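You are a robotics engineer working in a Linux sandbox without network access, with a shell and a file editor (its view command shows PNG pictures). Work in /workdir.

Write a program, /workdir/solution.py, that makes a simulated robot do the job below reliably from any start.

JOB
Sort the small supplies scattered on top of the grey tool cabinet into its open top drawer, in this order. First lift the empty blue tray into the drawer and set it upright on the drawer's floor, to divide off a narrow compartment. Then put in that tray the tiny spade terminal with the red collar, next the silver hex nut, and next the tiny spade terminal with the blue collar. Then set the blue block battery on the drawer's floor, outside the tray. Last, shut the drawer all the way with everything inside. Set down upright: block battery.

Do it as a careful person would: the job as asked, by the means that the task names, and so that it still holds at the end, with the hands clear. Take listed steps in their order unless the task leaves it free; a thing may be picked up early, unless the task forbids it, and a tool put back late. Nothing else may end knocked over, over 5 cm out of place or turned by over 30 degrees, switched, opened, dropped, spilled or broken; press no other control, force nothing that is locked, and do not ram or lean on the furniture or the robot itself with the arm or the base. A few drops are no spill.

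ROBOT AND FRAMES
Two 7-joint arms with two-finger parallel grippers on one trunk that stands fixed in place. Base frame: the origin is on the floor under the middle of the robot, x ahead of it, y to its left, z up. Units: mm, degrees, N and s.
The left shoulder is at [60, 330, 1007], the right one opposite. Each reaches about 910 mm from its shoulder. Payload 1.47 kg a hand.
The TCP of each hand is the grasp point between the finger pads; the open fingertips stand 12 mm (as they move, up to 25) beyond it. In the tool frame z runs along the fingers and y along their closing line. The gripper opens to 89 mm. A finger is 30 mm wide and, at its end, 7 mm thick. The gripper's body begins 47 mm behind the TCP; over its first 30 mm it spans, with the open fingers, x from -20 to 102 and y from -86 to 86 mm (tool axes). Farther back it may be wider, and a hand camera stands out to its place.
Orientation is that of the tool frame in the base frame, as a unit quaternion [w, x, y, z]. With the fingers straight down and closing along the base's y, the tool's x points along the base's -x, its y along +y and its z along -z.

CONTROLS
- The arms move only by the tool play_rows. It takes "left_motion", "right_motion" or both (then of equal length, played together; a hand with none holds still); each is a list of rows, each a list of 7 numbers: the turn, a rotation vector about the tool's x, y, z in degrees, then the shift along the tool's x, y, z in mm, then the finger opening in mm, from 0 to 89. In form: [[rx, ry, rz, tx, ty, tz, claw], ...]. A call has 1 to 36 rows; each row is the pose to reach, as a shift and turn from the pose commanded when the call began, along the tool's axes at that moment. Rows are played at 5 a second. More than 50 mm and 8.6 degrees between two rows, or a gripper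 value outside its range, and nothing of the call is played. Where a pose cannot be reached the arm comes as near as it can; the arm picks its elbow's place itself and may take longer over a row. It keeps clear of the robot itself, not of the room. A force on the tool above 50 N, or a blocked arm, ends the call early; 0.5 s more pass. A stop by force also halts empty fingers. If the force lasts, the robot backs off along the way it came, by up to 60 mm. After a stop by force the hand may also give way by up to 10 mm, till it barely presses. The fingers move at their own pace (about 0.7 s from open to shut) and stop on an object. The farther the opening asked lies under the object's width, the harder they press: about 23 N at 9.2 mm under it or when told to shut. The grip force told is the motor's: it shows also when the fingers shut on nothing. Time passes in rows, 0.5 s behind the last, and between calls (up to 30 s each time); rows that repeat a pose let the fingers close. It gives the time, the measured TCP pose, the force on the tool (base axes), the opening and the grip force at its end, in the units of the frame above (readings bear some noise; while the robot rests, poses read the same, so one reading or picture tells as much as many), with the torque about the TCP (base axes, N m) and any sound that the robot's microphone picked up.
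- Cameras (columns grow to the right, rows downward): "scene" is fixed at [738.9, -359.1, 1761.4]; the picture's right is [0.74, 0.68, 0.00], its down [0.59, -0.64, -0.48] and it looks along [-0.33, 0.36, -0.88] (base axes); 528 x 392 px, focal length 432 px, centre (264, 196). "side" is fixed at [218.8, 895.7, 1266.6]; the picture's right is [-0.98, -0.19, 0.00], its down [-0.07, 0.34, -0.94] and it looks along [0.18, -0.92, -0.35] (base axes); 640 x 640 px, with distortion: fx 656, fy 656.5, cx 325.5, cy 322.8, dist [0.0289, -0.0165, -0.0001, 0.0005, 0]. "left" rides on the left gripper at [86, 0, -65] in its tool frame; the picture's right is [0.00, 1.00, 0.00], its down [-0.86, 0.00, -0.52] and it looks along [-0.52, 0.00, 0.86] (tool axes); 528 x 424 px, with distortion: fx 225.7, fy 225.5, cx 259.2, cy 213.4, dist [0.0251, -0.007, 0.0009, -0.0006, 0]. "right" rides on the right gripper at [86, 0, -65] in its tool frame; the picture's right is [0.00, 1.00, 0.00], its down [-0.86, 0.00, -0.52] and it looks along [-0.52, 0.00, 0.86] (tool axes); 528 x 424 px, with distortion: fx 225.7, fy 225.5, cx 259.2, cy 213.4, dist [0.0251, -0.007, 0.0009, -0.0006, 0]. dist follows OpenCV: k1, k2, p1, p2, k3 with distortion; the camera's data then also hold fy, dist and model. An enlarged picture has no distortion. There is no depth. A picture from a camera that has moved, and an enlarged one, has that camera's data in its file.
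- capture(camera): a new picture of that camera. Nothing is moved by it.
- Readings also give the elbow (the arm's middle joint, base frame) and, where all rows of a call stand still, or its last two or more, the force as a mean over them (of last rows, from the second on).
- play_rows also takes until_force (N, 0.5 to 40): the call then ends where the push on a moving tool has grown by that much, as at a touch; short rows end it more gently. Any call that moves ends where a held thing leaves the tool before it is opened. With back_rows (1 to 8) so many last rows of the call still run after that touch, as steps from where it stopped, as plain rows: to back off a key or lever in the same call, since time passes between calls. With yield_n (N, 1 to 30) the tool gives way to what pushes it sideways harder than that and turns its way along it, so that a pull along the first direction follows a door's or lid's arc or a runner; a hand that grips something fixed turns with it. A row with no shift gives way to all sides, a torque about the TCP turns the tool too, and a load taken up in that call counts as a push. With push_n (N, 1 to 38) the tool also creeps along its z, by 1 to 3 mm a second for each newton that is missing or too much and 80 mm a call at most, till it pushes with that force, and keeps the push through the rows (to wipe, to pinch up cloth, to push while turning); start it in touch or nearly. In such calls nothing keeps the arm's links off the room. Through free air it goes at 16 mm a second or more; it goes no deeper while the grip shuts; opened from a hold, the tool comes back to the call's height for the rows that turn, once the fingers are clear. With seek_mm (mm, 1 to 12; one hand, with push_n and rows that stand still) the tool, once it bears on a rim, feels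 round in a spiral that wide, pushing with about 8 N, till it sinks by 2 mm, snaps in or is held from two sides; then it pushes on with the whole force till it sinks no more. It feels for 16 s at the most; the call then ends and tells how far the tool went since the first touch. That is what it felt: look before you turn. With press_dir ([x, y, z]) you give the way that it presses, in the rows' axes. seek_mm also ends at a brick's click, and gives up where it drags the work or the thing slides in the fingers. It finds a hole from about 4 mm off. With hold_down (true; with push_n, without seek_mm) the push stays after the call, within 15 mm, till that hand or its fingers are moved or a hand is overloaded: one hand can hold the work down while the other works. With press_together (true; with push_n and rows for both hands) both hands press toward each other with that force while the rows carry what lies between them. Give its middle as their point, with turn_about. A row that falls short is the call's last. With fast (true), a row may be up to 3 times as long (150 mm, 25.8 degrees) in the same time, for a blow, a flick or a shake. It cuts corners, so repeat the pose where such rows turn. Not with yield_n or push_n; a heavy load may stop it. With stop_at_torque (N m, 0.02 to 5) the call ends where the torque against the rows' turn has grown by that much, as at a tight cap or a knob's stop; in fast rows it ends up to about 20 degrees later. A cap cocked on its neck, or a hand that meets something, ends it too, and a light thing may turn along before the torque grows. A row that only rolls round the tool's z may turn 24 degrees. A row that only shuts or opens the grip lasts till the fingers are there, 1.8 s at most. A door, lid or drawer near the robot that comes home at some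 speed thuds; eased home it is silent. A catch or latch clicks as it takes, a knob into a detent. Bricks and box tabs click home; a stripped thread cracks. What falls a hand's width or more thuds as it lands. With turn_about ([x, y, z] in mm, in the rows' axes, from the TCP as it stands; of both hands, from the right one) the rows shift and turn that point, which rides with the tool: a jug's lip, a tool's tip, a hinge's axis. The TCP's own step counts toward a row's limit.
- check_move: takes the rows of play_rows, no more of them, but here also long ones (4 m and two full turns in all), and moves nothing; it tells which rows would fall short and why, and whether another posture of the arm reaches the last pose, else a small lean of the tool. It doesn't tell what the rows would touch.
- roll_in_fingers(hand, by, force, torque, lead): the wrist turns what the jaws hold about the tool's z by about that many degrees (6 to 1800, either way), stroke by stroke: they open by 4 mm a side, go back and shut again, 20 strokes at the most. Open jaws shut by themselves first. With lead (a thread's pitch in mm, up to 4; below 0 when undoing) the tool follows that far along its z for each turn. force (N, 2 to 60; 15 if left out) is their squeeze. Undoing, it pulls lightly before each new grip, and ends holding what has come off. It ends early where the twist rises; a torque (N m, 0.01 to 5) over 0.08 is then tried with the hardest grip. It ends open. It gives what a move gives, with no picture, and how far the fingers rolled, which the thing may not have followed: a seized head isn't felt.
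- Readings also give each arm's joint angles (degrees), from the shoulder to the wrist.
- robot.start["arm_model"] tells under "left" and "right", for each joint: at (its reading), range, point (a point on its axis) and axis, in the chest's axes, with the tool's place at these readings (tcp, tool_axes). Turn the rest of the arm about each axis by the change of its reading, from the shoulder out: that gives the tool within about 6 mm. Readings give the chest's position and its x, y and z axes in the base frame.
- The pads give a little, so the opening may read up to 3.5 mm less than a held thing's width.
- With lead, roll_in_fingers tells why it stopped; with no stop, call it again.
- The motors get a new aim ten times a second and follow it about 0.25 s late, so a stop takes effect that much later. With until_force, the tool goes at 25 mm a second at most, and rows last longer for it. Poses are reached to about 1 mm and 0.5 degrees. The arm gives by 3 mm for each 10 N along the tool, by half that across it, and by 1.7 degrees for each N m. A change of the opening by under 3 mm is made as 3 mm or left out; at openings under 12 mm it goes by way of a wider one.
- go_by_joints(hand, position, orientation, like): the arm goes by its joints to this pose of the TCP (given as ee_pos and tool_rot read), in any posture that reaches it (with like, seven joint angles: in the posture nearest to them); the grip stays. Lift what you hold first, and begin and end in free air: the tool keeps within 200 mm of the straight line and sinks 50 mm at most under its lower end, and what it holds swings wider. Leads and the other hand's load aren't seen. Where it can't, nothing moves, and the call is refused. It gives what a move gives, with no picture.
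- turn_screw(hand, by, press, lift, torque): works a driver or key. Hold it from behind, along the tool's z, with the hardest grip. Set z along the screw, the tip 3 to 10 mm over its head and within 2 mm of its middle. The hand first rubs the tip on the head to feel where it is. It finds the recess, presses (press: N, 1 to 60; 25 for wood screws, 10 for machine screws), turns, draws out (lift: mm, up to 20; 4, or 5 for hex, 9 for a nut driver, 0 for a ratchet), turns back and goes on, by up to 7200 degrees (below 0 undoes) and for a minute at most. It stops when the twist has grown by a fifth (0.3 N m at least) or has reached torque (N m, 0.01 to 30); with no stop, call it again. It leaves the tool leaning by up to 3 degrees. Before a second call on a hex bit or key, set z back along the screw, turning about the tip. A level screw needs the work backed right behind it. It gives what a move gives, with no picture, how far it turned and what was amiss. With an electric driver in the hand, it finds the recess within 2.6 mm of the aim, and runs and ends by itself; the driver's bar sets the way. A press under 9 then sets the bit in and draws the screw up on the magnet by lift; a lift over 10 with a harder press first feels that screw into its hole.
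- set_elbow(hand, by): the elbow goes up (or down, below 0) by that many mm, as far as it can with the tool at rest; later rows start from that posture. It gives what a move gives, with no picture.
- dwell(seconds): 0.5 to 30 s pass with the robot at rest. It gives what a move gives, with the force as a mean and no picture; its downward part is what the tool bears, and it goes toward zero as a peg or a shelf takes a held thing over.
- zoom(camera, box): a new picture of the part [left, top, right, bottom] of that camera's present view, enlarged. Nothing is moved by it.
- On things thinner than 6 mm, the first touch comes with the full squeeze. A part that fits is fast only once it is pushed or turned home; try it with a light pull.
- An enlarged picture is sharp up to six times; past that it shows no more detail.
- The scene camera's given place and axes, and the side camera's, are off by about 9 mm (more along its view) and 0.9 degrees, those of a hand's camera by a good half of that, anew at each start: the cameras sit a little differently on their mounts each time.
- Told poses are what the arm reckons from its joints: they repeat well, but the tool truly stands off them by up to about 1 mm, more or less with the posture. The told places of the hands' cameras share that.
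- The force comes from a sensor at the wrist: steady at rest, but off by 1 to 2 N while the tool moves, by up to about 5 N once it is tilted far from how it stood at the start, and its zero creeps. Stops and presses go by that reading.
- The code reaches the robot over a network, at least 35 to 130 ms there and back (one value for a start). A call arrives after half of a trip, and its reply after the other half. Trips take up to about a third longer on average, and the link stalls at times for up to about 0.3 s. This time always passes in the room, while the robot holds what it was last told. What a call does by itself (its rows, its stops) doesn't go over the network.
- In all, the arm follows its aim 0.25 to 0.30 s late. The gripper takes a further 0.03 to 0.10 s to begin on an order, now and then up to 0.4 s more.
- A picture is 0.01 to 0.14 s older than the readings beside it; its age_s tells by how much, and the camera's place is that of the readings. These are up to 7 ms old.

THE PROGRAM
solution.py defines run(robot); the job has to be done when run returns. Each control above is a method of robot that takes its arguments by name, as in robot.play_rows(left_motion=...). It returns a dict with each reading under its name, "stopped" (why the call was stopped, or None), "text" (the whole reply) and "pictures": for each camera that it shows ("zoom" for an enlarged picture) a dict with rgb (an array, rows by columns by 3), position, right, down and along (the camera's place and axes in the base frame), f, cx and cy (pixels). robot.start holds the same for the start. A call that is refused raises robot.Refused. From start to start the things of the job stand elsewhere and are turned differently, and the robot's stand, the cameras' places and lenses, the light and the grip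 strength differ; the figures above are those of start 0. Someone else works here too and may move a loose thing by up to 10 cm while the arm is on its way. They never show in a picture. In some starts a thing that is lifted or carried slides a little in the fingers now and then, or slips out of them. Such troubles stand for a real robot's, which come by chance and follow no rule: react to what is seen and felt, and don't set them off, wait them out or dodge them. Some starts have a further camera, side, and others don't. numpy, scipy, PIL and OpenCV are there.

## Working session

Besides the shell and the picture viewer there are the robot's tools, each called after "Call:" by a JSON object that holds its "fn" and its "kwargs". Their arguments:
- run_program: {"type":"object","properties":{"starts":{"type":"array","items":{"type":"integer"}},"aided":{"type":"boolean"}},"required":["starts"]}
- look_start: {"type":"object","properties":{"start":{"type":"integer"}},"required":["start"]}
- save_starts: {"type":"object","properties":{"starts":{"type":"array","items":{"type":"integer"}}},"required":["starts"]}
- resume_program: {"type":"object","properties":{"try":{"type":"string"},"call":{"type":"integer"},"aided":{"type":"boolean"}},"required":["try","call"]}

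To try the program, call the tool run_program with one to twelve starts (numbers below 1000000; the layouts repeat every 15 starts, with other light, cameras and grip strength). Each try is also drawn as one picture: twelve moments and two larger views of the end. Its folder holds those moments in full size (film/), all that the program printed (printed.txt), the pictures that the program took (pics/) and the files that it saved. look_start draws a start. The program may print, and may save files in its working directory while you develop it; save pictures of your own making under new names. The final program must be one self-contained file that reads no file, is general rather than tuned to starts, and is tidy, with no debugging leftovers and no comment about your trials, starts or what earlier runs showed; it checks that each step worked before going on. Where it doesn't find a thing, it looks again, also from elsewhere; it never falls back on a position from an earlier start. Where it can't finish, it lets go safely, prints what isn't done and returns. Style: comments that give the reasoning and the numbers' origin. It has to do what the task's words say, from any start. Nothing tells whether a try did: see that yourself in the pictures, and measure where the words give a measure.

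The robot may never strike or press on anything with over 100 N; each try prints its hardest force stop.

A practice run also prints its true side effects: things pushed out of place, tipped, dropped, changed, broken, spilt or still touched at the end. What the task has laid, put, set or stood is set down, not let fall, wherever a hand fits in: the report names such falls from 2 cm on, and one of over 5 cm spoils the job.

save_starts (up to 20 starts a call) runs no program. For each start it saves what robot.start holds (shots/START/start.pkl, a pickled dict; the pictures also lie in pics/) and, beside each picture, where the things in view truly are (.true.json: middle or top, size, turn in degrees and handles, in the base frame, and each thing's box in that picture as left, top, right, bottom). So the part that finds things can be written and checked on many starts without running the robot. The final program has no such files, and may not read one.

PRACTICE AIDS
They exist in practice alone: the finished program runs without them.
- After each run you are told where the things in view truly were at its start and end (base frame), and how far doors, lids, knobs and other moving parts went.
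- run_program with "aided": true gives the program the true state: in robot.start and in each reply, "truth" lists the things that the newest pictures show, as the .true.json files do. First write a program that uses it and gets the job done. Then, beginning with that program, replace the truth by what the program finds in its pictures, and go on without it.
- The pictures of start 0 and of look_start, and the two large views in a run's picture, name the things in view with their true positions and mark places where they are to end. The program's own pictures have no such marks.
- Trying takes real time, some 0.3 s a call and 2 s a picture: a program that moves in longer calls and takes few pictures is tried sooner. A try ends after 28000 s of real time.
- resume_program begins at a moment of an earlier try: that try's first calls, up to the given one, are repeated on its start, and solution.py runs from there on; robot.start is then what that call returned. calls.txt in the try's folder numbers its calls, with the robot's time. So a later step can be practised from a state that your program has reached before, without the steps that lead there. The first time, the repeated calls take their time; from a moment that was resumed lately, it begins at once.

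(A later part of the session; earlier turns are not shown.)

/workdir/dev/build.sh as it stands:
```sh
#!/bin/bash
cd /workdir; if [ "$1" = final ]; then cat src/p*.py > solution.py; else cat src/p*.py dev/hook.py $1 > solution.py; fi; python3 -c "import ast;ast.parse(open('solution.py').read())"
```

```bash
cd /workdir && sed -n '/sightings \[tray/,$p' runs/018_start23/log.txt | grep -v "^  view" | cut -c1-210 | head -120
```

```text
  > sightings [tray] -> [Thing(712.3,-65.3 z960 yaw-67 s0.72 h22)] 0.4s
24 t51.7 r 12  [674.3, -79.6, 1069.8] F [0.1, -0.4, -0.1] w 88.9 0.1 q3 -13 q4 95 q7 -3 ey -272 
  > sight [tray right view9 Thing(712.3,-65.3 z960 yaw-67 s0.72 h22) 15] -> Thing(712.7,-65.3 z960 yaw-67 s0.77 h22) 0.1s
  > locate [tray] -> [Thing(712.7,-65.3 z960 yaw-67 s0.77 h22) view9] 0.5s
  > is_stowed [tray Thing(712.7,-65.3 z960 yaw-67 s0.77 h22)] -> False 0.0s
  > plan_grasp [tray right Thing(712.7,-65.3 z960 yaw-67 s0.77 h22) view9] -> Grasp(Pose(672.8,-82.6,991.3 y-67 p0 r0) o22 c0.9) 0.2s
27 t56.2 r 18  [656.9, -89.2, 1054.7] F [-0.1, -0.2, 0.0] w 21.4 0.1 q3 -22 q4 42 q7 83 ey -225 
28 t57.6 r 4 uf4.0 [660.9, -87.4, 1041.2] F [0.0, 0.0, 0.0] w 21.4 0.1 q3 -21 q4 44 q7 83 ey -223 
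  > sight [tray right view11 Thing(712.7,-65.3 z960 yaw-67 s0.77 h22) 8] -> Thing(711.8,-64.9 z960 yaw-67 s0.07 h22) 0.1s
31 t59.7 r 6 uf4.0 [672.5, -82.6, 1015.4] F [-0.1, -0.1, -0.2] w 21.4 0.0 q3 -21 q4 44 q7 83 ey -220 
32 t62.1 r 9 uf4.0 [672.8, -82.5, 991.1] F [0.0, -0.5, -0.1] w 21.4 0.0 q3 -24 q4 51 q7 82 ey -214 
  overlap 0.91
34 t63.7 r 3  [672.8, -82.3, 991.0] F [-0.1, -0.2, -0.1] w 2.7 24.5 q3 -24 q4 51 q7 82 ey -214 
35 t66.3 r 10  [662.3, -87.9, 1039.5] F [-0.2, 0.0, -0.2] w 0.0 22.7 q3 -24 q4 44 q7 82 ey -221 stopped in row 10 (right hand): the held thing left the tool; the commanded pose is now the measured one
     held [  0.3 -45.4  68.5] thought [  0.  -43.5  20.3] yaw -66.0 tilt 0 [704.0, -70.0, 971.0]
  ! pick_up [tray] Mishap('stopped in row 10 (right hand): the held thing left the tool; the commanded pose is now the measured one')
36 t67.5 r 3  [654.8, -90.6, 1055.1] F [0.2, -0.1, 0.0] w 0.0 22.8 q3 -24 q4 45 q7 82 ey -223 
37 t70.5 r 12  [428.1, -291.6, 1297.0] F [0.2, -0.6, -1.0] w 88.9 0.1 q3 -23 q4 62 q7 1 ey -331 
38 t71.8 r 0  [427.9, -290.9, 1297.5] F [-0.1, 0.0, 0.0] w 88.9 0.0 q3 -2 q4 62 q7 0 ey -326 
  > recover [] -> None 0.0s
39 t74.9 r 12  [664.8, -84.9, 1069.9] F [-0.2, -0.1, -0.2] w 88.9 0.0 q3 7 q4 98 q7 2 ey -294 
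  > sight [tray right view14 Thing(702.1,-70.4 z960 yaw-67 s0.77 h22) 15] -> Thing(704.9,-69.8 z960 yaw-66 s0.78 h22) 0.1s
  > locate [tray] -> [Thing(704.9,-69.8 z960 yaw-66 s0.78 h22) view14] 0.1s
  > is_stowed [tray Thing(704.9,-69.8 z960 yaw-66 s0.78 h22)] -> False 0.0s
  > plan_grasp [tray right Thing(704.9,-69.8 z960 yaw-66 s0.78 h22) view14] -> Grasp(Pose(665.1,-87.6,991.3 y-66 p0 r0) o22 c0.9) 0.1s
42 t79.4 r 18  [656.2, -92.4, 1055.2] F [0.0, -0.1, -0.1] w 21.4 0.1 q3 -4 q4 44 q7 87 ey -241 
43 t80.8 r 4 uf4.0 [663.1, -88.2, 1039.9] F [0.2, -0.3, 0.0] w 21.4 0.0 q3 -4 q4 44 q7 87 ey -238 
  > sight [tray right view16 Thing(704.9,-69.8 z960 yaw-66 s0.78 h22) 8] -> Thing(704.1,-69.5 z960 yaw-66 s0.29 h22) 0.1s
46 t82.6 r 5 uf4.0 [665.2, -87.3, 1015.6] F [-0.1, -0.3, 0.0] w 21.4 0.1 q3 -4 q4 50 q7 87 ey -239 
47 t85.0 r 9 uf4.0 [664.5, -87.2, 991.8] F [-0.1, -0.1, 0.2] w 21.4 0.1 q3 -4 q4 58 q7 86 ey -242 
  overlap 0.91
49 t86.5 r 3  [664.5, -87.3, 991.4] F [0.0, -0.1, -0.1] w 2.7 24.6 q3 -4 q4 58 q7 86 ey -242 
50 t88.3 r 9  [664.3, -87.7, 1030.7] F [-0.1, -0.3, 0.6] w 0.0 23.0 q3 -4 q4 47 q7 87 ey -239 stopped in row 7 (right hand): the held thing left the tool; the commanded pose is now the measured one
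     held [ -0.3 -43.2  59.9] thought [  0.  -43.5  20.3] yaw -66.0 tilt 0 [704.0, -70.0, 971.0]
  ! pick_up [tray] Mishap('stopped in row 7 (right hand): the held thing left the tool; the commanded pose is now the measured one')
51 t89.7 r 4  [656.7, -90.6, 1055.3] F [-0.2, -0.3, 0.2] w 0.0 23.0 q3 -4 q4 43 q7 87 ey -240 
52 t92.9 r 12  [427.3, -292.2, 1296.7] F [0.4, -0.4, -0.4] w 88.9 0.0 q3 -5 q4 62 q7 0 ey -327 
  > recover [] -> None 0.0s
53 t95.9 r 12  [666.1, -84.3, 1069.0] F [0.2, 0.0, -0.2] w 88.9 0.1 q3 4 q4 97 q7 1 ey -291 
  > sight [tray right view19 Thing(704.2,-70.1 z960 yaw-66 s0.78 h22) 15] -> Thing(704.2,-69.8 z960 yaw-66 s0.75 h22) 0.1s
  > locate [tray] -> [Thing(704.2,-69.8 z960 yaw-66 s0.75 h22) view19] 0.1s
  > is_stowed [tray Thing(704.2,-69.8 z960 yaw-66 s0.75 h22)] -> False 0.0s
  > plan_grasp [tray right Thing(704.2,-69.8 z960 yaw-66 s0.75 h22) view19] -> Grasp(Pose(664.4,-87.5,991.3 y114 p0 r0) o22 c0.9) 0.1s
56 t100.6 r 18  [655.8, -91.2, 1055.2] F [-0.1, -0.1, -0.1] w 21.4 0.1 q3 15 q4 46 q7 -88 ey -258 
57 t102.0 r 4 uf4.0 [662.6, -88.2, 1040.0] F [0.2, -0.1, -0.3] w 21.4 0.0 q3 15 q4 44 q7 -88 ey -254 
  > sight [tray right view21 Thing(704.2,-69.8 z960 yaw-66 s0.75 h22) 8] -> Thing(704.1,-69.5 z960 yaw-66 s0.20 h22) 0.1s
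60 t103.8 r 5 uf4.0 [664.6, -87.4, 1015.4] F [-0.2, -0.3, -0.1] w 21.4 0.0 q3 15 q4 50 q7 -88 ey -258 
61 t106.2 r 9 uf4.0 [663.8, -87.7, 991.3] F [-0.1, -0.2, -0.2] w 21.4 0.1 q3 15 q4 57 q7 -88 ey -263 
  overlap 0.95
63 t107.9 r 3  [663.7, -87.3, 991.3] F [-0.2, -0.1, 0.2] w 2.7 25.5 q3 15 q4 57 q7 -88 ey -264 
64 t110.3 r 9  [662.7, -88.7, 1040.0] F [0.2, -0.2, -0.8] w 2.7 24.1 q3 15 q4 45 q7 -88 ey -255 
     held [ 1.2 43.4 20.2] thought [-0.  43.5 20.3] yaw -66.0 tilt 0 [702.0, -70.0, 1020.0]
  > pick_up [tray Thing(704.2,-69.8 z960 yaw-66 s0.75 h22) view19] -> right 0.3s
65 t111.5 r 3  [657.0, -90.9, 1055.1] F [-0.1, -0.2, -0.7] w 2.7 24.8 q3 15 q4 43 q7 -88 ey -255 
     held [ 1.5 43.2 20.3] thought [-0.  43.5 20.3] yaw -66.0 tilt 0 [696.0, -72.0, 1035.0]
  > plan_setting [right] -> [Pose(329.4,50.8,830.3 y-90 p0 r0) Thing(285.9,50.9 z799 yaw90 s0.00 h22)] 0.8s
66 t116.9 r 20  [440.7, 22.0, 1055.5] F [0.1, -0.3, -0.9] w 2.7 24.9 q3 6 q4 93 q7 73 ey -269 
     held [ 1.3 44.  19.8] thought [-0.  43.5 20.3] yaw 150.0 tilt 0 [420.0, -17.0, 1036.0]
67 t118.7 r 6  [357.9, 45.9, 1055.4] F [-0.1, 0.0, -0.7] w 2.7 25.0 q3 9 q4 103 q7 126 ey -290 
     held [ 2.  42.8 20.5] thought [-0.  43.5 20.3] yaw 105.0 tilt 1 [317.0, 33.0, 1035.0]
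68 t120.1 r 3  [357.9, 45.6, 1055.0] F [0.3, -0.1, -0.3] w 10.9 0.0 q3 9 q4 103 q7 126 ey -290  heard: thud
     held [  8.2  36.  230.8] thought [-0.  43.5 20.3] yaw 97.0 tilt 16 [326.0, 30.0, 824.0]
69 t121.5 r 3  [357.9, 45.6, 1055.0] F [-0.1, -0.1, -0.2] w 0.0 22.1 q3 9 q4 103 q7 126 ey -290 
     held [  8.2  36.  230.8] thought [-0.  43.5 20.3] yaw 97.0 tilt 16 [326.0, 30.0, 824.0]
  ! set_down [right] Mishap('forced slip')
70 t124.7 r 13  [429.1, -290.5, 1297.4] F [0.0, -0.6, -0.3] w 88.9 0.1 q3 -16 q4 61 q7 1 ey -327 
71 t125.9 r 0  [429.0, -290.5, 1297.4] F [-0.1, 0.1, -0.5] w 88.9 0.0 q3 -16 q4 61 q7 1 ey -327 
  > recover [] -> None 0.0s
72 t129.3 l 14  [283.2, 65.8, 1069.0] F [-0.9, 0.4, 0.0] w 88.9 0.0 q3 19 q4 151 q7 -21 ey 400 
  > sight [tray left view24 Thing(316.0,34.4 z799 yaw-66 s0.75 h22) 15] -> Thing(328.2,28.8 z799 yaw-83 s-0.59 h22) 0.1s
  > locate [tray] -> [Thing(328.2,28.8 z799 yaw-83 s-0.59 h22) view24] 0.2s
  > is_stowed [tray Thing(328.2,28.8 z799 yaw-83 s-0.59 h22)] -> False 0.0s
  > plan_grasp [tray left Thing(328.2,28.8 z799 yaw-83 s-0.59 h22) view24] -> Grasp(Pose(295.4,88.7,830.3 y7 p0 r0) o22 c31.3) 0.2s
  > plan_grasp [tray right Thing(328.2,28.8 z799 yaw-83 s-0.59 h22) view24] -> Grasp(Pose(295.4,88.7,830.3 y7 p0 r0) o22 c31.3) 0.2s
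75 t133.4 l 14  [295.1, 87.1, 1055.6] F [-0.1, 0.2, 0.0] w 21.4 0.0 q3 36 q4 128 q7 32 ey 292 
76 t141.2 l 36 uf4.0 [296.2, 89.7, 879.2] F [0.2, 0.4, -0.2] w 21.4 0.1 q3 51 q4 150 q7 32 ey 279 
  > sight [tray left view26 Thing(328.2,28.8 z799 yaw-83 s-0.59 h22) 8] -> Thing(323.6,29.8 z799 yaw-81 s-0.02 h22) 0.1s
79 t143.0 l 5 uf4.0 [295.2, 87.8, 854.1] F [0.1, 0.3, 0.0] w 21.4 0.1 q3 53 q4 152 q7 32 ey 278 
80 t145.0 l 8 uf4.0 [295.5, 89.0, 839.5] F [-0.3, 0.4, 0.7] w 21.4 0.1 q3 55 q4 153 q7 33 ey 277 TOUCH
81 t146.2 l 3  [295.6, 88.9, 841.7] F [0.1, 0.4, 0.1] w 21.4 0.0 q3 55 q4 153 q7 32 ey 277 
  overlap 0.84
83 t147.8 l 3  [295.6, 88.9, 841.6] F [0.1, 0.4, 0.1] w 2.7 24.7 q3 55 q4 153 q7 32 ey 277 
84 t150.2 l 9  [295.1, 88.4, 879.5] F [0.4, 0.5, -0.4] w 2.7 24.7 q3 50 q4 150 q7 32 ey 281 
     held [23.  63.9 16.3] thought [25.  63.5 20.3] yaw 98.0 tilt 18 [326.0, 28.0, 863.0]
  > pick_up [tray Thing(328.2,28.8 z799 yaw-83 s-0.59 h22) view24] -> left 0.6s
85 t152.8 l 10  [295.4, 89.2, 1055.1] F [0.1, 0.5, -0.8] w 2.7 25.3 q3 36 q4 128 q7 32 ey 289 
     held [23.6 63.8 15.9] thought [25.  63.5 20.3] yaw 98.0 tilt 18 [327.0, 29.0, 1039.0]
  > plan_setting [left] -> None 0.8s
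  ! set_down [left] Mishap('this hold fits nowhere')
86 t154.9 l 3  [295.1, 88.4, 1054.8] F [0.3, 0.5, -0.6] w 2.7 25.1 q3 36 q4 128 q7 32 ey 290 
     held [24.  63.9 16. ] thought [25.  63.5 20.3] yaw 98.0 tilt 17 [327.0, 28.0, 1039.0]
87 t162.7 l 36 uf4.0 [295.7, 89.1, 877.1] F [0.2, 0.1, -0.1] w 2.7 24.8 q3 50 q4 150 q7 32 ey 282 
     held [23.4 64.5 16.3] thought [25.  63.5 20.3] yaw 98.0 tilt 17 [327.0, 28.0, 861.0]
88 t164.3 l 5 uf4.0 [295.5, 88.8, 852.1] F [0.2, 0.2, -0.2] w 2.7 24.8 q3 53 q4 152 q7 33 ey 279 
     held [22.7 63.3 15.7] thought [25.  63.5 20.3] yaw 98.0 tilt 17 [326.0, 29.0, 836.0]
89 t166.5 l 17 uf4.0 [296.2, 88.3, 841.1] F [-0.2, 0.4, 1.0] w 2.7 25.3 q3 55 q4 153 q7 34 ey 278 TOUCH
     held [22.9 63.8 15.7] thought [25.  63.5 20.3] yaw 98.0 tilt 18 [327.0, 28.0, 825.0]
90 t167.8 l 12 uf4.0 [295.4, 88.7, 840.1] F [0.2, -0.1, -0.5] w 2.7 24.9 q3 55 q4 153 q7 34 ey 278 TOUCH
     held [22.6 64.1 15. ] thought [25.  63.5 20.3] yaw 98.0 tilt 18 [326.0, 28.0, 825.0]
91 t169.2 l 3  [295.5, 88.6, 840.1] F [0.3, 0.1, 0.0] w 12.9 0.1 q3 55 q4 153 q7 33 ey 278 
92 t171.0 l 6  [294.9, 88.5, 875.4] F [0.2, 0.1, -0.3] w 12.9 0.0 q3 50 q4 150 q7 32 ey 283 
93 t173.6 l 10  [296.2, 89.1, 1054.9] F [0.0, 0.2, 0.0] w 12.9 0.1 q3 36 q4 128 q7 32 ey 292 
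94 t176.8 l 13  [423.2, 394.2, 1297.4] F [0.2, 0.0, -0.2] w 88.9 0.1 q3 8 q4 62 q7 -0 ey 335 
  > recover [] -> None 0.0s
95 t180.2 l 14  [281.6, 60.8, 1068.9] F [-0.7, 0.1, 0.0] w 88.9 0.0 q3 25 q4 150 q7 -27 ey 370 
  > sight [tray left view29 Thing(328.2,28.8 z799 yaw-83 s-0.59 h22) 15] -> Thing(329.4,27.8 z799 yaw-82 s-0.77 h22) 0.1s
  > locate [tray] -> [Thing(329.4,27.8 z799 yaw-82 s-0.77 h22) view29] 0.2s
  > is_stowed [tray Thing(329.4,27.8 z799 yaw-82 s-0.77 h22)] -> False 0.0s
  > plan_grasp [tray left Thing(329.4,27.8 z799 yaw-82 s-0.77 h22) view29] -> Grasp(Pose(291.0,-11.5,833.9 y-82 p-20 r0) o22 c24.0) 0.2s
  > plan_grasp [tray right Thing(329.4,27.8 z799 yaw-82 s-0.77 h22) view29] -> Grasp(Pose(291.0,-11.5,833.9 y-82 p-20 r0) o22 c25.1) 0.2s
98 t184.1 l 13  [291.4, -11.8, 1056.0] F [0.5, 0.9, -0.3] w 21.4 0.2 q3 48 q4 97 q7 -19 ey 278 
99 t191.7 l 35 uf4.0 [290.8, -11.7, 882.7] F [0.4, 0.9, -0.2] w 21.4 0.1 q3 46 q4 118 q7 -11 ey 264 
  > sight [tray left view31 Thing(329.4,27.8 z799 yaw-82 s-0.77 h22) 8] -> None 0.1s
  ! pick_up [tray] Mishap('it is no longer where it was seen')
102 t194.4 l 10  [290.0, -11.2, 1054.9] F [0.5, 0.8, -0.5] w 21.4 0.1 q3 47 q4 98 q7 -19 ey 278 
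103 t198.5 l 17  [423.9, 394.7, 1296.7] F [0.4, 0.3, -0.3] w 88.5 0.1 q3 8 q4 62 q7 -0 ey 335 
  > recover [] -> None 0.0s
104 t201.9 l 14  [282.6, 59.5, 1069.7] F [-0.7, 0.1, -0.1] w 88.5 0.0 q3 26 q4 149 q7 -28 ey 362 
  > sight [tray left view33 Thing(329.4,27.8 z799 yaw-82 s-0.77 h22) 15] -> None 0.1s
  > sight [tray left view33 Thing(329.4,27.8 z799 yaw-82 s-0.77 h22) 120] -> Thing(275.8,-15.0 z799 yaw90 s-0.05 h22) 0.4s
```

```bash
cd /workdir && for s in 16 19 21; do echo == $s; sed -n '/forced slip/,/no longer/p' runs/018_start$s/log.txt | grep -v "^[0-9]" | cut -c1-200 | head -30; done
```

```text
== 16
  ! set_down [left] Mishap('forced slip')
  > recover [] -> None 0.0s
  view 14 (424, 528) f226 [ 420.   77. 1171.]
  view 15 (425, 528) f298 [ 420.   77. 1171.]
  > sight [tray left view14 Thing(419.6,78.0 z960 yaw82 s0.80 h22) 15] -> Thing(418.7,77.5 z960 yaw14 s-0.42 h22) 0.1s
  > locate [tray] -> [Thing(418.7,77.5 z960 yaw14 s-0.42 h22) view14] 0.2s
  > is_stowed [tray Thing(418.7,77.5 z960 yaw14 s-0.42 h22)] -> False 0.0s
  > plan_grasp [tray left Thing(418.7,77.5 z960 yaw14 s-0.42 h22) view14] -> Grasp(Pose(383.7,113.5,991.3 y14 p0 r0) o22 c4.2) 0.2s
  view 16 (424, 528) f226 [ 467.  134. 1105.]
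  view 17 (425, 528) f234 [ 467.  134. 1105.]
  > sight [tray left view16 Thing(418.7,77.5 z960 yaw14 s-0.42 h22) 8] -> None 0.1s
  ! pick_up [tray] Mishap('it is no longer where it was seen')
== 19
  ! set_down [left] Mishap('forced slip')
  > recover [] -> None 0.0s
  view 14 (424, 528) f226 [ 490.   -5. 1169.]
  view 15 (425, 528) f287 [ 490.   -5. 1169.]
  > sight [tray right view14 Thing(491.6,-5.4 z960 yaw9 s0.73 h22) 15] -> Thing(492.0,-0.2 z960 yaw-25 s0.45 h22) 0.1s
  > locate [tray] -> [Thing(492.0,-0.2 z960 yaw-25 s0.45 h22) view14] 0.1s
  > is_stowed [tray Thing(492.0,-0.2 z960 yaw-25 s0.45 h22)] -> False 0.0s
  > plan_grasp [tray right Thing(492.0,-0.2 z960 yaw-25 s0.45 h22) view14] -> Grasp(Pose(473.3,-39.4,991.3 y-25 p0 r0) o22 c0.6) 0.1s
  view 16 (424, 528) f226 [ 551.  -77. 1104.]
  view 17 (425, 528) f238 [ 551.  -77. 1104.]
  > sight [tray right view16 Thing(492.0,-0.2 z960 yaw-25 s0.45 h22) 8] -> None 0.1s
  ! pick_up [tray] Mishap('it is no longer where it was seen')
== 21
  ! set_down [left] Mishap('forced slip')
  > recover [] -> None 0.0s
  view 14 (424, 528) f226 [ 472.   11. 1169.]
  view 15 (425, 528) f298 [ 472.   11. 1169.]
  > sight [tray left view14 Thing(471.2,12.0 z960 yaw13 s0.79 h22) 15] -> Thing(476.3,18.0 z960 yaw-43 s0.48 h22) 0.1s
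  > locate [tray] -> [Thing(476.3,18.0 z960 yaw-43 s0.48 h22) view14] 0.1s
  > is_stowed [tray Thing(476.3,18.0 z960 yaw-43 s0.48 h22)] -> False 0.0s
  > plan_grasp [tray left Thing(476.3,18.0 z960 yaw-43 s0.48 h22) view14] -> Grasp(Pose(505.8,50.0,991.3 y-43 p0 r0) o22 c0.1) 0.1s
  view 16 (424, 528) f226 [ 569.  -10. 1105.]
  view 17 (425, 528) f237 [ 569.  -10. 1105.]
  > sight [tray left view16 Thing(476.3,18.0 z960 yaw-43 s0.48 h22) 8] -> None 0.1s
  ! pick_up [tray] Mishap('it is no longer where it was seen')
```

```bash
cd /workdir && for s in 16 19 21; do echo == $s; sed -n '/no longer/,$p' runs/018_start$s/log.txt | grep "sight \[tray" | cut -c1-200 | head -3; done; echo; grep -H "left the tool\|isn't in the fingers" runs/0*/log.txt | grep "^runs[^ ]*:[0-9]" | cut -c1-120; grep -c "no longer" runs/010*/printed.txt
```

```text
== 16
  > sight [tray left view18 Thing(418.7,77.5 z960 yaw14 s-0.42 h22) 15] -> Thing(418.4,77.1 z960 yaw14 s-0.18 h22) 0.1s
  > sight [tray left view20 Thing(418.4,77.1 z960 yaw14 s-0.18 h22) 8] -> None 0.1s
  > sight [tray left view23 Thing(282.0,41.8 z799 yaw90 s0.00 h22) 15] -> Thing(281.0,39.2 z799 yaw89 s0.74 h22) 0.1s
== 19
  > sight [tray right view18 Thing(492.0,-0.2 z960 yaw-25 s0.45 h22) 15] -> Thing(490.9,0.5 z960 yaw-26 s0.45 h22) 0.1s
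  > sight [tray right view20 Thing(490.9,0.5 z960 yaw-26 s0.45 h22) 8] -> None 0.1s
  > sight [tray left view23 Thing(283.6,13.1 z799 yaw270 s0.00 h22) 15] -> Thing(283.5,14.0 z799 yaw-89 s0.78 h22) 0.1s
== 21
  > sight [tray left view18 Thing(476.3,18.0 z960 yaw-43 s0.48 h22) 15] -> Thing(476.1,17.7 z960 yaw-43 s0.51 h22) 0.1s
  > sight [tray left view20 Thing(476.1,17.7 z960 yaw-43 s0.51 h22) 8] -> Thing(476.3,19.8 z960 yaw-43 s-0.54 h22) 0.1s
  > sight [tray left view23 Thing(281.6,48.1 z799 yaw90 s0.00 h22) 15] -> Thing(282.3,50.0 z799 yaw-90 s0.80 h22) 0.1s

runs/007_start15/log.txt:58 t109.9 r 6  [689.0, -41.3, 1011.7] F [-0.2, 0.3, -0.1] w 0.0 17.2 q4 49 q7 -1 ey -254 stoppe
runs/007_start16/log.txt:107 t205.4 r 36 uf4.0 [298.8, 94.8, 903.0] F [-0.2, 0.4, -0.3] w 0.0 22.7 q4 119 q7 -33 ey -241
runs/010_start16/log.txt:121 t242.8 r 12  [293.1, 82.1, 1055.2] F [0.0, 0.0, -0.4] w 0.0 22.6 q3 7 q4 104 q7 61 ey -290 
runs/015_start22/log.txt:104 t215.4 l 9  [315.3, 153.1, 848.8] F [-0.1, 0.1, -0.3] w 0.0 19.2 q3 60 q4 156 q7 100 ey 226
runs/016_start22/log.txt:92 t183.3 r 15  [319.1, 149.4, 952.3] F [-0.6, 0.1, 0.6] w 0.0 17.5 q3 32 q4 100 q7 -21 ey -235
runs/018_start23/log.txt:35 t66.3 r 10  [662.3, -87.9, 1039.5] F [-0.2, 0.0, -0.2] w 0.0 22.7 q3 -24 q4 44 q7 82 ey -221
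runs/018_start23/log.txt:50 t88.3 r 9  [664.3, -87.7, 1030.7] F [-0.1, -0.3, 0.6] w 0.0 23.0 q3 -4 q4 47 q7 87 ey -239 s
runs/010_start16/printed.txt:7
runs/010_start17/printed.txt:0
runs/010_start18/printed.txt:0
runs/010_start21/printed.txt:0
runs/010_start22/printed.txt:0
runs/010_start23/printed.txt:0
runs/010_start24/printed.txt:0
runs/010_start25/printed.txt:0
runs/010_start26/printed.txt:0
runs/010_start27/printed.txt:0
runs/010_start28/printed.txt:1
runs/010_start29/printed.txt:0
```

```bash
cd /workdir && dev/build.sh final && wc -l solution.py && tail -22 solution.py
```

```text
1581 solution.py
            if self.is_holding(arm) and arm.feel(arm.pose.at_height(FLOOR), 4.0):
                self.open_hand(arm)
            self.park()


def run(robot):
    job = Job(robot)
    try:
        job.persist("first look", job.get_bearings, len(SURVEY_SHIFTS))
        for kind in ORDER:
            job.persist(kind, lambda _: job.stow(kind), 10)
            job.park()
        # Nothing can be mended in a shut drawer, so each thing is looked at once more.
        for kind in ORDER:
            job.persist(kind, lambda _: job.stow(kind), 6)
        job.park()
        job.persist("drawer", lambda _: job.shut_drawer(), 3)
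        print("Done: everything is in the drawer, and the drawer is shut.")
    except (GiveUp, Mishap) as reason:
        left = [f"the {kind} isn't put away" for kind in ORDER if kind not in job.placed]
        print(f"Not done ({reason}):", ", ".join([*left, "the drawer isn't shut"]))
    job.stand_down()
```

Call:
{"fn": "run_program", "kwargs": {"starts": [30,31,32,33,34,35,36,37,38,39,40,41]}}

```text
start 30: the program ran to its end; ended at 276 s after 160 calls; force stops 0; side effects: none; picture: runs/019_start30/film.png
truly, at the start (base frame, mm): small parts tray middle [645.0, -172.0, 971.0], turned -86.0 degrees; top tool cabinet drawer inside top [431.0, 60.0, 799.0], turned -90.0 degrees; red spade terminal middle [691.0, -38.0, 962.0], turned -138.0 degrees; hex nut middle [541.0, -165.0, 962.0], turned -175.0 degrees; blue spade terminal middle [566.0, 22.0, 962.0], turned -131.0 degrees; block battery middle [446.0, -210.0, 984.0], turned 24.0 degrees; top tool cabinet drawer middle [331.0, 60.0, 841.0], slid to 200.0 (shut 0.0, open 375.0); kitchen scale tare button middle [626.0, 75.0, 979.0], slid to -0.0 (shut 0.0, open 2.0); hex key set middle [370.0, 115.0, 813.0], turned -72.0 degrees
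truly, at the end (base frame, mm): small parts tray middle [287.0, 53.0, 810.0], turned -90.0 degrees; top tool cabinet drawer inside top [431.0, 60.0, 799.0], turned -90.0 degrees; red spade terminal middle [280.0, 85.0, 805.0], turned 179.0 degrees; hex nut middle [291.0, 53.0, 805.0], turned 180.0 degrees; blue spade terminal middle [436.0, -116.0, 801.0], turned -157.0 degrees; block battery middle [446.0, -210.0, 984.0], turned 24.0 degrees; top tool cabinet drawer middle [331.0, 60.0, 841.0], slid to 200.0 (shut 0.0, open 375.0)
truly, parts that move: top tool cabinet drawer slides from 0 (shut) to 375 (open) mm: 200 at the start, 200 to 200 on the way, 200 at the end; kitchen scale tare button slides from 0 (shut) to 2 (open) mm: -0 at the start, -0 to -0 on the way, -0 at the end
tray: stopped in row 8 (right hand): the held thing left the tool; the commanded pose is now the measured one
blue terminal: stopped in row 11 (left hand): the held thing left the tool; the commanded pose is now the measured one
Not done (no hand can get at the blue terminal): the blue terminal isn't put away, the battery isn't put away, the drawer isn't shut

start 31: the program ran to its end; ended at 381 s after 197 calls; force stops 0; side effects: none; picture: runs/019_start31/film.png
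truly, at the start (base frame, mm): small parts tray middle [618.0, 32.0, 971.0], turned -98.0 degrees; top tool cabinet drawer inside top [431.0, 60.0, 799.0], turned -90.0 degrees; red spade terminal middle [462.0, -7.0, 962.0], turned 81.0 degrees; hex nut middle [505.0, -49.0, 962.0], turned -5.0 degrees; blue spade terminal middle [539.0, -14.0, 962.0], turned -109.0 degrees; block battery middle [449.0, 148.0, 984.0], turned -143.0 degrees; top tool cabinet drawer middle [331.0, 60.0, 841.0], slid to 200.0 (shut 0.0, open 375.0)
truly, at the end (base frame, mm): small parts tray middle [483.0, 58.0, 810.0], turned 90.0 degrees; red spade terminal middle [491.0, 28.0, 805.0], turned 0.0 degrees; hex nut middle [490.0, 57.0, 805.0], turned -38.0 degrees; blue spade terminal middle [493.0, 86.0, 805.0], turned 180.0 degrees; block battery middle [526.0, 199.0, 823.0], turned -90.0 degrees; top tool cabinet drawer middle [531.0, 60.0, 841.0], slid to -0.0 (shut 0.0, open 375.0); alcohol bottle cap middle [600.0, 560.0, 968.0], turned -110.0 degrees; kitchen scale tare button middle [626.0, 231.0, 979.0], slid to -0.0 (shut 0.0, open 2.0); kitchen scale middle [710.0, 289.0, 969.0], turned -88.0 degrees
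truly, parts that move: top tool cabinet drawer slides from 0 (shut) to 375 (open) mm: 200 at the start, -0 to 200 on the way, -0 at the end; kitchen scale tare button slides from 0 (shut) to 2 (open) mm: -0 at the start, -0 to -0 on the way, -0 at the end; second tool cabinet drawer slides from 0 (shut) to 375 (open) mm: 0 at the start, 0 to 0 on the way, 0 at the end; third tool cabinet drawer slides from 0 (shut) to 375 (open) mm: 0 at the start, 0 to 0 on the way, 0 at the end
Done: everything is in the drawer, and the drawer is shut.

start 32: the program ran to its end; ended at 371 s after 193 calls; force stops 0; side effects: none; picture: runs/019_start32/film.png
truly, at the start (base frame, mm): small parts tray middle [603.0, 150.0, 971.0], turned -2.0 degrees; top tool cabinet drawer inside top [431.0, 60.0, 799.0], turned -90.0 degrees; red spade terminal middle [501.0, 142.0, 962.0], turned 45.0 degrees; hex nut middle [553.0, 16.0, 962.0], turned 140.0 degrees; blue spade terminal middle [461.0, -87.0, 962.0], turned -80.0 degrees; block battery middle [502.0, -201.0, 984.0], turned 42.0 degrees; top tool cabinet drawer middle [331.0, 60.0, 841.0], slid to 200.0 (shut 0.0, open 375.0); kitchen scale tare button middle [626.0, 256.0, 979.0], slid to -0.0 (shut 0.0, open 2.0); tape measure middle [334.0, 273.0, 832.0], turned -105.0 degrees; hex key set middle [370.0, 115.0, 813.0], turned -72.0 degrees
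truly, at the end (base frame, mm): small parts tray middle [485.0, 55.0, 810.0], turned 90.0 degrees; red spade terminal middle [492.0, 29.0, 805.0], turned 3.0 degrees; hex nut middle [489.0, 61.0, 805.0], turned -179.0 degrees; blue spade terminal middle [490.0, 90.0, 805.0], turned 180.0 degrees; block battery middle [517.0, 200.0, 823.0], turned 90.0 degrees; top tool cabinet drawer middle [531.0, 60.0, 841.0], slid to -0.0 (shut 0.0, open 375.0); kitchen scale tare button middle [626.0, 256.0, 979.0], slid to -0.0 (shut 0.0, open 2.0); alcohol bottle cap middle [600.0, 560.0, 968.0], turned -110.0 degrees; kitchen scale middle [710.0, 314.0, 969.0], turned -88.0 degrees
truly, parts that move: top tool cabinet drawer slides from 0 (shut) to 375 (open) mm: 200 at the start, -0 to 200 on the way, -0 at the end; kitchen scale tare button slides from 0 (shut) to 2 (open) mm: -0 at the start, -0 to -0 on the way, -0 at the end; second tool cabinet drawer slides from 0 (shut) to 375 (open) mm: 0 at the start, 0 to 0 on the way, 0 at the end; third tool cabinet drawer slides from 0 (shut) to 375 (open) mm: 0 at the start, 0 to 0 on the way, 0 at the end
Done: everything is in the drawer, and the drawer is shut.

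start 33: the program ran to its end; ended at 366 s after 195 calls; force stops 0; side effects: none; picture: runs/019_start33/film.png
truly, at the start (base frame, mm): small parts tray middle [637.0, -48.0, 971.0], turned 13.0 degrees; top tool cabinet drawer inside top [431.0, 60.0, 799.0], turned -90.0 degrees; red spade terminal middle [511.0, 45.0, 962.0], turned -27.0 degrees; hex nut middle [527.0, 155.0, 962.0], turned 26.0 degrees; blue spade terminal middle [595.0, -146.0, 962.0], turned 2.0 degrees; block battery middle [468.0, 18.0, 984.0], turned -16.0 degrees; top tool cabinet drawer middle [331.0, 60.0, 841.0], slid to 200.0 (shut 0.0, open 375.0); kitchen scale tare button middle [626.0, 121.0, 979.0], slid to -0.0 (shut 0.0, open 2.0); tape measure middle [334.0, 273.0, 832.0], turned -105.0 degrees; hex key set middle [370.0, 115.0, 813.0], turned -72.0 degrees; kitchen scale middle [710.0, 179.0, 969.0], turned -88.0 degrees
truly, at the end (base frame, mm): small parts tray middle [482.0, 46.0, 810.0], turned 90.0 degrees; red spade terminal middle [492.0, 76.0, 805.0], turned 0.0 degrees; hex nut middle [493.0, 39.0, 805.0], turned 46.0 degrees; blue spade terminal middle [486.0, 12.0, 805.0], turned 0.0 degrees; block battery middle [516.0, 198.0, 823.0], turned 90.0 degrees; top tool cabinet drawer middle [531.0, 60.0, 841.0], slid to -0.0 (shut 0.0, open 375.0); alcohol bottle cap middle [600.0, 560.0, 968.0], turned -110.0 degrees
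truly, parts that move: top tool cabinet drawer slides from 0 (shut) to 375 (open) mm: 200 at the start, -0 to 200 on the way, -0 at the end; kitchen scale tare button slides from 0 (shut) to 2 (open) mm: -0 at the start, -0 to -0 on the way, -0 at the end; second tool cabinet drawer slides from 0 (shut) to 375 (open) mm: 0 at the start, 0 to 0 on the way, 0 at the end; third tool cabinet drawer slides from 0 (shut) to 375 (open) mm: 0 at the start, 0 to 0 on the way, 0 at the end
Done: everything is in the drawer, and the drawer is shut.

start 34: the program ran to its end; ended at 354 s after 190 calls; force stops 0; side effects: none; picture: runs/019_start34/film.png
truly, at the start (base frame, mm): small parts tray middle [587.0, 6.0, 971.0], turned 9.0 degrees; top tool cabinet drawer inside top [431.0, 10.0, 799.0], turned -90.0 degrees; red spade terminal middle [515.0, 289.0, 962.0], turned 17.0 degrees; hex nut middle [456.0, -9.0, 962.0], turned -123.0 degrees; blue spade terminal middle [569.0, -99.0, 962.0], turned 10.0 degrees; block battery middle [699.0, -106.0, 984.0], turned 41.0 degrees; top tool cabinet drawer middle [331.0, 10.0, 841.0], slid to 200.0 (shut 0.0, open 375.0); kitchen scale tare button middle [578.0, 152.0, 979.0], slid to -0.0 (shut 0.0, open 2.0); tape measure middle [334.0, 223.0, 832.0], turned -105.0 degrees; kitchen scale middle [662.0, 210.0, 969.0], turned -88.0 degrees; hex key set middle [370.0, 65.0, 813.0], turned -72.0 degrees
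truly, at the end (base frame, mm): small parts tray middle [487.0, 7.0, 810.0], turned -90.0 degrees; red spade terminal middle [493.0, 41.0, 805.0], turned 1.0 degrees; hex nut middle [488.0, 8.0, 805.0], turned -155.0 degrees; blue spade terminal middle [492.0, -24.0, 805.0], turned 0.0 degrees; block battery middle [516.0, 153.0, 823.0], turned -180.0 degrees; top tool cabinet drawer middle [531.0, 10.0, 841.0], slid to -0.0 (shut 0.0, open 375.0); alcohol bottle cap middle [600.0, 510.0, 968.0], turned -110.0 degrees; kitchen scale tare button middle [578.0, 152.0, 979.0], slid to -0.0 (shut 0.0, open 2.0); alcohol bottle middle [600.0, 510.0, 916.0], turned -110.0 degrees; kitchen scale middle [662.0, 210.0, 969.0], turned -88.0 degrees
truly, parts that move: top tool cabinet drawer slides from 0 (shut) to 375 (open) mm: 200 at the start, -0 to 200 on the way, -0 at the end; kitchen scale tare button slides from 0 (shut) to 2 (open) mm: -0 at the start, -0 to -0 on the way, -0 at the end; second tool cabinet drawer slides from 0 (shut) to 375 (open) mm: 0 at the start, 0 to 0 on the way, 0 at the end; third tool cabinet drawer slides from 0 (shut) to 375 (open) mm: 0 at the start, 0 to 0 on the way, 0 at the end
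Done: everything is in the drawer, and the drawer is shut.

start 35: the program ran to its end; ended at 382 s after 196 calls; force stops 0; side effects: none; picture: runs/019_start35/film.png
truly, at the start (base frame, mm): small parts tray middle [635.0, -85.0, 971.0], turned 73.0 degrees; top tool cabinet drawer inside top [431.0, 60.0, 799.0], turned -90.0 degrees; red spade terminal middle [500.0, 148.0, 962.0], turned -100.0 degrees; hex nut middle [603.0, -194.0, 962.0], turned -29.0 degrees; blue spade terminal middle [528.0, -56.0, 962.0], turned 109.0 degrees; block battery middle [471.0, -185.0, 984.0], turned 48.0 degrees; top tool cabinet drawer middle [331.0, 60.0, 841.0], slid to 200.0 (shut 0.0, open 375.0); kitchen scale tare button middle [626.0, 43.0, 979.0], slid to -0.0 (shut 0.0, open 2.0)
truly, at the end (base frame, mm): small parts tray middle [483.0, 47.0, 810.0], turned -90.0 degrees; red spade terminal middle [492.0, 16.0, 805.0], turned 0.0 degrees; hex nut middle [488.0, 47.0, 805.0], turned -81.0 degrees; blue spade terminal middle [491.0, 83.0, 805.0], turned 1.0 degrees; block battery middle [518.0, 199.0, 823.0], turned -180.0 degrees; top tool cabinet drawer middle [531.0, 60.0, 841.0], slid to -0.0 (shut 0.0, open 375.0)
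truly, parts that move: top tool cabinet drawer slides from 0 (shut) to 375 (open) mm: 200 at the start, -0 to 200 on the way, -0 at the end; kitchen scale tare button slides from 0 (shut) to 2 (open) mm: -0 at the start, -0 to -0 on the way, -0 at the end; second tool cabinet drawer slides from 0 (shut) to 375 (open) mm: 0 at the start, 0 to 0 on the way, 0 at the end; third tool cabinet drawer slides from 0 (shut) to 375 (open) mm: 0 at the start, 0 to 0 on the way, 0 at the end
Done: everything is in the drawer, and the drawer is shut.

start 36: the program ran to its end; ended at 350 s after 193 calls; force stops 0; side effects: none; picture: runs/019_start36/film.png
truly, at the start (base frame, mm): small parts tray middle [679.0, 7.0, 971.0], turned 13.0 degrees; top tool cabinet drawer inside top [431.0, 60.0, 799.0], turned -90.0 degrees; red spade terminal middle [653.0, 122.0, 962.0], turned -78.0 degrees; hex nut middle [469.0, 342.0, 962.0], turned -37.0 degrees; blue spade terminal middle [481.0, 194.0, 962.0], turned 115.0 degrees; block battery middle [564.0, -181.0, 984.0], turned 32.0 degrees; top tool cabinet drawer middle [331.0, 60.0, 841.0], slid to 200.0 (shut 0.0, open 375.0); kitchen scale tare button middle [626.0, 241.0, 979.0], slid to -0.0 (shut 0.0, open 2.0); tape measure middle [334.0, 273.0, 832.0], turned -105.0 degrees
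truly, at the end (base frame, mm): small parts tray middle [483.0, 54.0, 810.0], turned -90.0 degrees; red spade terminal middle [491.0, 91.0, 805.0], turned 4.0 degrees; hex nut middle [494.0, 54.0, 805.0], turned -41.0 degrees; blue spade terminal middle [494.0, 22.0, 805.0], turned -180.0 degrees; block battery middle [519.0, 204.0, 823.0], turned 90.0 degrees; top tool cabinet drawer middle [531.0, 60.0, 841.0], slid to -0.0 (shut 0.0, open 375.0); kitchen scale tare button middle [626.0, 241.0, 979.0], slid to -0.0 (shut 0.0, open 2.0); kitchen scale middle [710.0, 299.0, 969.0], turned -88.0 degrees
truly, parts that move: top tool cabinet drawer slides from 0 (shut) to 375 (open) mm: 200 at the start, -0 to 200 on the way, -0 at the end; kitchen scale tare button slides from 0 (shut) to 2 (open) mm: -0 at the start, -0 to -0 on the way, -0 at the end; second tool cabinet drawer slides from 0 (shut) to 375 (open) mm: 0 at the start, 0 to 0 on the way, 0 at the end; third tool cabinet drawer slides from 0 (shut) to 375 (open) mm: 0 at the start, 0 to 0 on the way, 0 at the end
Done: everything is in the drawer, and the drawer is shut.

start 37: the program ran to its end; ended at 406 s after 229 calls; force stops 0; side effects: none; picture: runs/019_start37/film.png
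truly, at the start (base frame, mm): small parts tray middle [675.0, -165.0, 971.0], turned -131.0 degrees; top tool cabinet drawer inside top [431.0, 10.0, 799.0], turned -90.0 degrees; red spade terminal middle [527.0, 228.0, 962.0], turned -110.0 degrees; hex nut middle [553.0, 160.0, 962.0], turned -82.0 degrees; blue spade terminal middle [682.0, -289.0, 962.0], turned 131.0 degrees; block battery middle [474.0, -217.0, 984.0], turned 83.0 degrees; top tool cabinet drawer middle [331.0, 10.0, 841.0], slid to 200.0 (shut 0.0, open 375.0); marker pen middle [321.0, -123.0, 808.0], turned -109.0 degrees; kitchen scale tare button middle [626.0, 15.0, 979.0], slid to -0.0 (shut 0.0, open 2.0)
truly, at the end (base frame, mm): small parts tray middle [488.0, 3.0, 810.0], turned 89.0 degrees; red spade terminal middle [495.0, -31.0, 805.0], turned -177.0 degrees; hex nut middle [492.0, 4.0, 805.0], turned -59.0 degrees; blue spade terminal middle [499.0, 44.0, 805.0], turned -91.0 degrees; block battery middle [527.0, 156.0, 823.0], turned 90.0 degrees; top tool cabinet drawer middle [531.0, 10.0, 841.0], slid to -0.0 (shut 0.0, open 375.0); alcohol bottle cap middle [600.0, 510.0, 968.0], turned -110.0 degrees; alcohol bottle middle [600.0, 510.0, 916.0], turned -110.0 degrees
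truly, parts that move: top tool cabinet drawer slides from 0 (shut) to 375 (open) mm: 200 at the start, -0 to 200 on the way, -0 at the end; kitchen scale tare button slides from 0 (shut) to 2 (open) mm: -0 at the start, -0 to -0 on the way, -0 at the end; second tool cabinet drawer slides from 0 (shut) to 375 (open) mm: 0 at the start, 0 to 0 on the way, 0 at the end; third tool cabinet drawer slides from 0 (shut) to 375 (open) mm: 0 at the start, 0 to 0 on the way, 0 at the end
tray: it is no longer where it was seen
Done: everything is in the drawer, and the drawer is shut.

start 38: the program ran to its end; ended at 379 s after 196 calls; force stops 0; side effects: none; picture: runs/019_start38/film.png
truly, at the start (base frame, mm): small parts tray middle [712.0, -65.0, 971.0], turned -67.0 degrees; top tool cabinet drawer inside top [431.0, 60.0, 799.0], turned -90.0 degrees; red spade terminal middle [517.0, 358.0, 962.0], turned 25.0 degrees; hex nut middle [440.0, 69.0, 962.0], turned -26.0 degrees; blue spade terminal middle [562.0, 12.0, 962.0], turned 80.0 degrees; block battery middle [539.0, -220.0, 984.0], turned -176.0 degrees; top tool cabinet drawer middle [331.0, 60.0, 841.0], slid to 200.0 (shut 0.0, open 375.0); kitchen scale tare button middle [655.0, 202.0, 979.0], slid to -0.0 (shut 0.0, open 2.0); marker pen middle [321.0, -73.0, 808.0], turned -109.0 degrees; tape measure middle [334.0, 273.0, 832.0], turned -105.0 degrees; flat screwdriver middle [533.0, -53.0, 814.0], turned -70.0 degrees
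truly, at the end (base frame, mm): small parts tray middle [486.0, 47.0, 810.0], turned 90.0 degrees; red spade terminal middle [496.0, 24.0, 805.0], turned -57.0 degrees; hex nut middle [488.0, 61.0, 805.0], turned -22.0 degrees; blue spade terminal middle [470.0, 7.0, 805.0], turned -175.0 degrees; block battery middle [522.0, 203.0, 823.0], turned -90.0 degrees; top tool cabinet drawer middle [531.0, 60.0, 841.0], slid to -0.0 (shut 0.0, open 375.0); kitchen scale tare button middle [655.0, 202.0, 979.0], slid to -0.0 (shut 0.0, open 2.0)
truly, parts that move: top tool cabinet drawer slides from 0 (shut) to 375 (open) mm: 200 at the start, -0 to 200 on the way, -0 at the end; kitchen scale tare button slides from 0 (shut) to 2 (open) mm: -0 at the start, -0 to -0 on the way, -0 at the end; second tool cabinet drawer slides from 0 (shut) to 375 (open) mm: 0 at the start, 0 to 0 on the way, 0 at the end; third tool cabinet drawer slides from 0 (shut) to 375 (open) mm: 0 at the start, 0 to 0 on the way, 0 at the end
Done: everything is in the drawer, and the drawer is shut.

start 39: the program ran to its end; ended at 365 s after 196 calls; force stops 0; side effects: none; picture: runs/019_start39/film.png
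truly, at the start (base frame, mm): small parts tray middle [594.0, 68.0, 971.0], turned 141.0 degrees; top tool cabinet drawer inside top [431.0, 60.0, 799.0], turned -90.0 degrees; red spade terminal middle [444.0, 318.0, 962.0], turned -107.0 degrees; hex nut middle [646.0, 168.0, 962.0], turned -32.0 degrees; blue spade terminal middle [539.0, -80.0, 962.0], turned 96.0 degrees; block battery middle [483.0, 42.0, 984.0], turned 127.0 degrees; top tool cabinet drawer middle [331.0, 60.0, 841.0], slid to 200.0 (shut 0.0, open 375.0); tape measure middle [334.0, 273.0, 832.0], turned -105.0 degrees; kitchen scale tare button middle [626.0, 236.0, 979.0], slid to -0.0 (shut 0.0, open 2.0); hex key set middle [370.0, 115.0, 813.0], turned -72.0 degrees
truly, at the end (base frame, mm): small parts tray middle [484.0, 63.0, 810.0], turned -90.0 degrees; red spade terminal middle [477.0, 89.0, 805.0], turned -178.0 degrees; hex nut middle [493.0, 56.0, 805.0], turned 59.0 degrees; blue spade terminal middle [487.0, 28.0, 805.0], turned 0.0 degrees; block battery middle [521.0, 205.0, 823.0], turned -90.0 degrees; top tool cabinet drawer middle [531.0, 60.0, 841.0], slid to -0.0 (shut 0.0, open 375.0); kitchen scale tare button middle [626.0, 236.0, 979.0], slid to -0.0 (shut 0.0, open 2.0); kitchen scale middle [710.0, 294.0, 969.0], turned -88.0 degrees
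truly, parts that move: top tool cabinet drawer slides from 0 (shut) to 375 (open) mm: 200 at the start, -0 to 200 on the way, -0 at the end; kitchen scale tare button slides from 0 (shut) to 2 (open) mm: -0 at the start, -0 to -0 on the way, -0 at the end; second tool cabinet drawer slides from 0 (shut) to 375 (open) mm: 0 at the start, 0 to 0 on the way, 0 at the end; third tool cabinet drawer slides from 0 (shut) to 375 (open) mm: 0 at the start, 0 to 0 on the way, 0 at the end
Done: everything is in the drawer, and the drawer is shut.

start 40: the program ran to its end; ended at 363 s after 196 calls; force stops 0; side effects: none; picture: runs/019_start40/film.png
truly, at the start (base frame, mm): small parts tray middle [620.0, -35.0, 971.0], turned 20.0 degrees; top tool cabinet drawer inside top [431.0, 60.0, 799.0], turned -90.0 degrees; red spade terminal middle [447.0, -46.0, 962.0], turned 25.0 degrees; hex nut middle [440.0, 164.0, 962.0], turned 170.0 degrees; blue spade terminal middle [443.0, -86.0, 962.0], turned -125.0 degrees; block battery middle [711.0, -241.0, 984.0], turned 95.0 degrees; top tool cabinet drawer middle [331.0, 60.0, 841.0], slid to 200.0 (shut 0.0, open 375.0); kitchen scale tare button middle [626.0, 74.0, 979.0], slid to -0.0 (shut 0.0, open 2.0); marker pen middle [321.0, -73.0, 808.0], turned -109.0 degrees; flat screwdriver middle [533.0, -53.0, 814.0], turned -70.0 degrees
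truly, at the end (base frame, mm): small parts tray middle [483.0, 60.0, 810.0], turned 90.0 degrees; red spade terminal middle [491.0, 30.0, 805.0], turned 0.0 degrees; hex nut middle [491.0, 60.0, 805.0], turned -180.0 degrees; blue spade terminal middle [477.0, 91.0, 805.0], turned -180.0 degrees; block battery middle [510.0, 200.0, 823.0], turned 90.0 degrees; top tool cabinet drawer middle [531.0, 60.0, 841.0], slid to -0.0 (shut 0.0, open 375.0); alcohol bottle cap middle [600.0, 560.0, 968.0], turned -110.0 degrees
truly, parts that move: top tool cabinet drawer slides from 0 (shut) to 375 (open) mm: 200 at the start, -0 to 200 on the way, -0 at the end; kitchen scale tare button slides from 0 (shut) to 2 (open) mm: -0 at the start, -0 to -0 on the way, -0 at the end; second tool cabinet drawer slides from 0 (shut) to 375 (open) mm: 0 at the start, 0 to 0 on the way, 0 at the end; third tool cabinet drawer slides from 0 (shut) to 375 (open) mm: 0 at the start, 0 to 0 on the way, 0 at the end
Done: everything is in the drawer, and the drawer is shut.

start 41: the program ran to its end; ended at 371 s after 205 calls; force stops 0; side effects: none; picture: runs/019_start41/film.png
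truly, at the start (base frame, mm): small parts tray middle [543.0, 71.0, 971.0], turned 153.0 degrees; top tool cabinet drawer inside top [431.0, 60.0, 799.0], turned -90.0 degrees; red spade terminal middle [551.0, 213.0, 962.0], turned 61.0 degrees; hex nut middle [640.0, 195.0, 962.0], turned 165.0 degrees; blue spade terminal middle [671.0, 183.0, 962.0], turned 101.0 degrees; block battery middle [549.0, 173.0, 984.0], turned 9.0 degrees; top tool cabinet drawer middle [331.0, 60.0, 841.0], slid to 200.0 (shut 0.0, open 375.0); marker pen middle [321.0, -73.0, 808.0], turned -109.0 degrees; hex key set middle [370.0, 115.0, 813.0], turned -72.0 degrees; kitchen scale tare button middle [626.0, 256.0, 979.0], slid to -0.0 (shut 0.0, open 2.0); tape measure middle [334.0, 273.0, 832.0], turned -105.0 degrees
truly, at the end (base frame, mm): small parts tray middle [485.0, 55.0, 810.0], turned 90.0 degrees; red spade terminal middle [497.0, 85.0, 805.0], turned 0.0 degrees; hex nut middle [491.0, 55.0, 805.0], turned -120.0 degrees; blue spade terminal middle [473.0, 52.0, 805.0], turned 15.0 degrees; block battery middle [523.0, 199.0, 823.0], turned 90.0 degrees; top tool cabinet drawer middle [531.0, 60.0, 841.0], slid to -0.0 (shut 0.0, open 375.0); kitchen scale tare button middle [626.0, 256.0, 979.0], slid to -0.0 (shut 0.0, open 2.0); alcohol bottle cap middle [600.0, 560.0, 968.0], turned -110.0 degrees; kitchen scale middle [710.0, 314.0, 969.0], turned -88.0 degrees
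truly, parts that move: top tool cabinet drawer slides from 0 (shut) to 375 (open) mm: 200 at the start, -0 to 200 on the way, -0 at the end; kitchen scale tare button slides from 0 (shut) to 2 (open) mm: -0 at the start, -0 to -0 on the way, -0 at the end; second tool cabinet drawer slides from 0 (shut) to 375 (open) mm: 0 at the start, 0 to 0 on the way, 0 at the end; third tool cabinet drawer slides from 0 (shut) to 375 (open) mm: 0 at the start, 0 to 0 on the way, 0 at the end
tray: stopped in row 9 (left hand): the held thing left the tool; the commanded pose is now the measured one
blue terminal: stopped in row 31 (left hand): the held thing left the tool; the commanded pose is now the measured one
Done: everything is in the drawer, and the drawer is shut.
```

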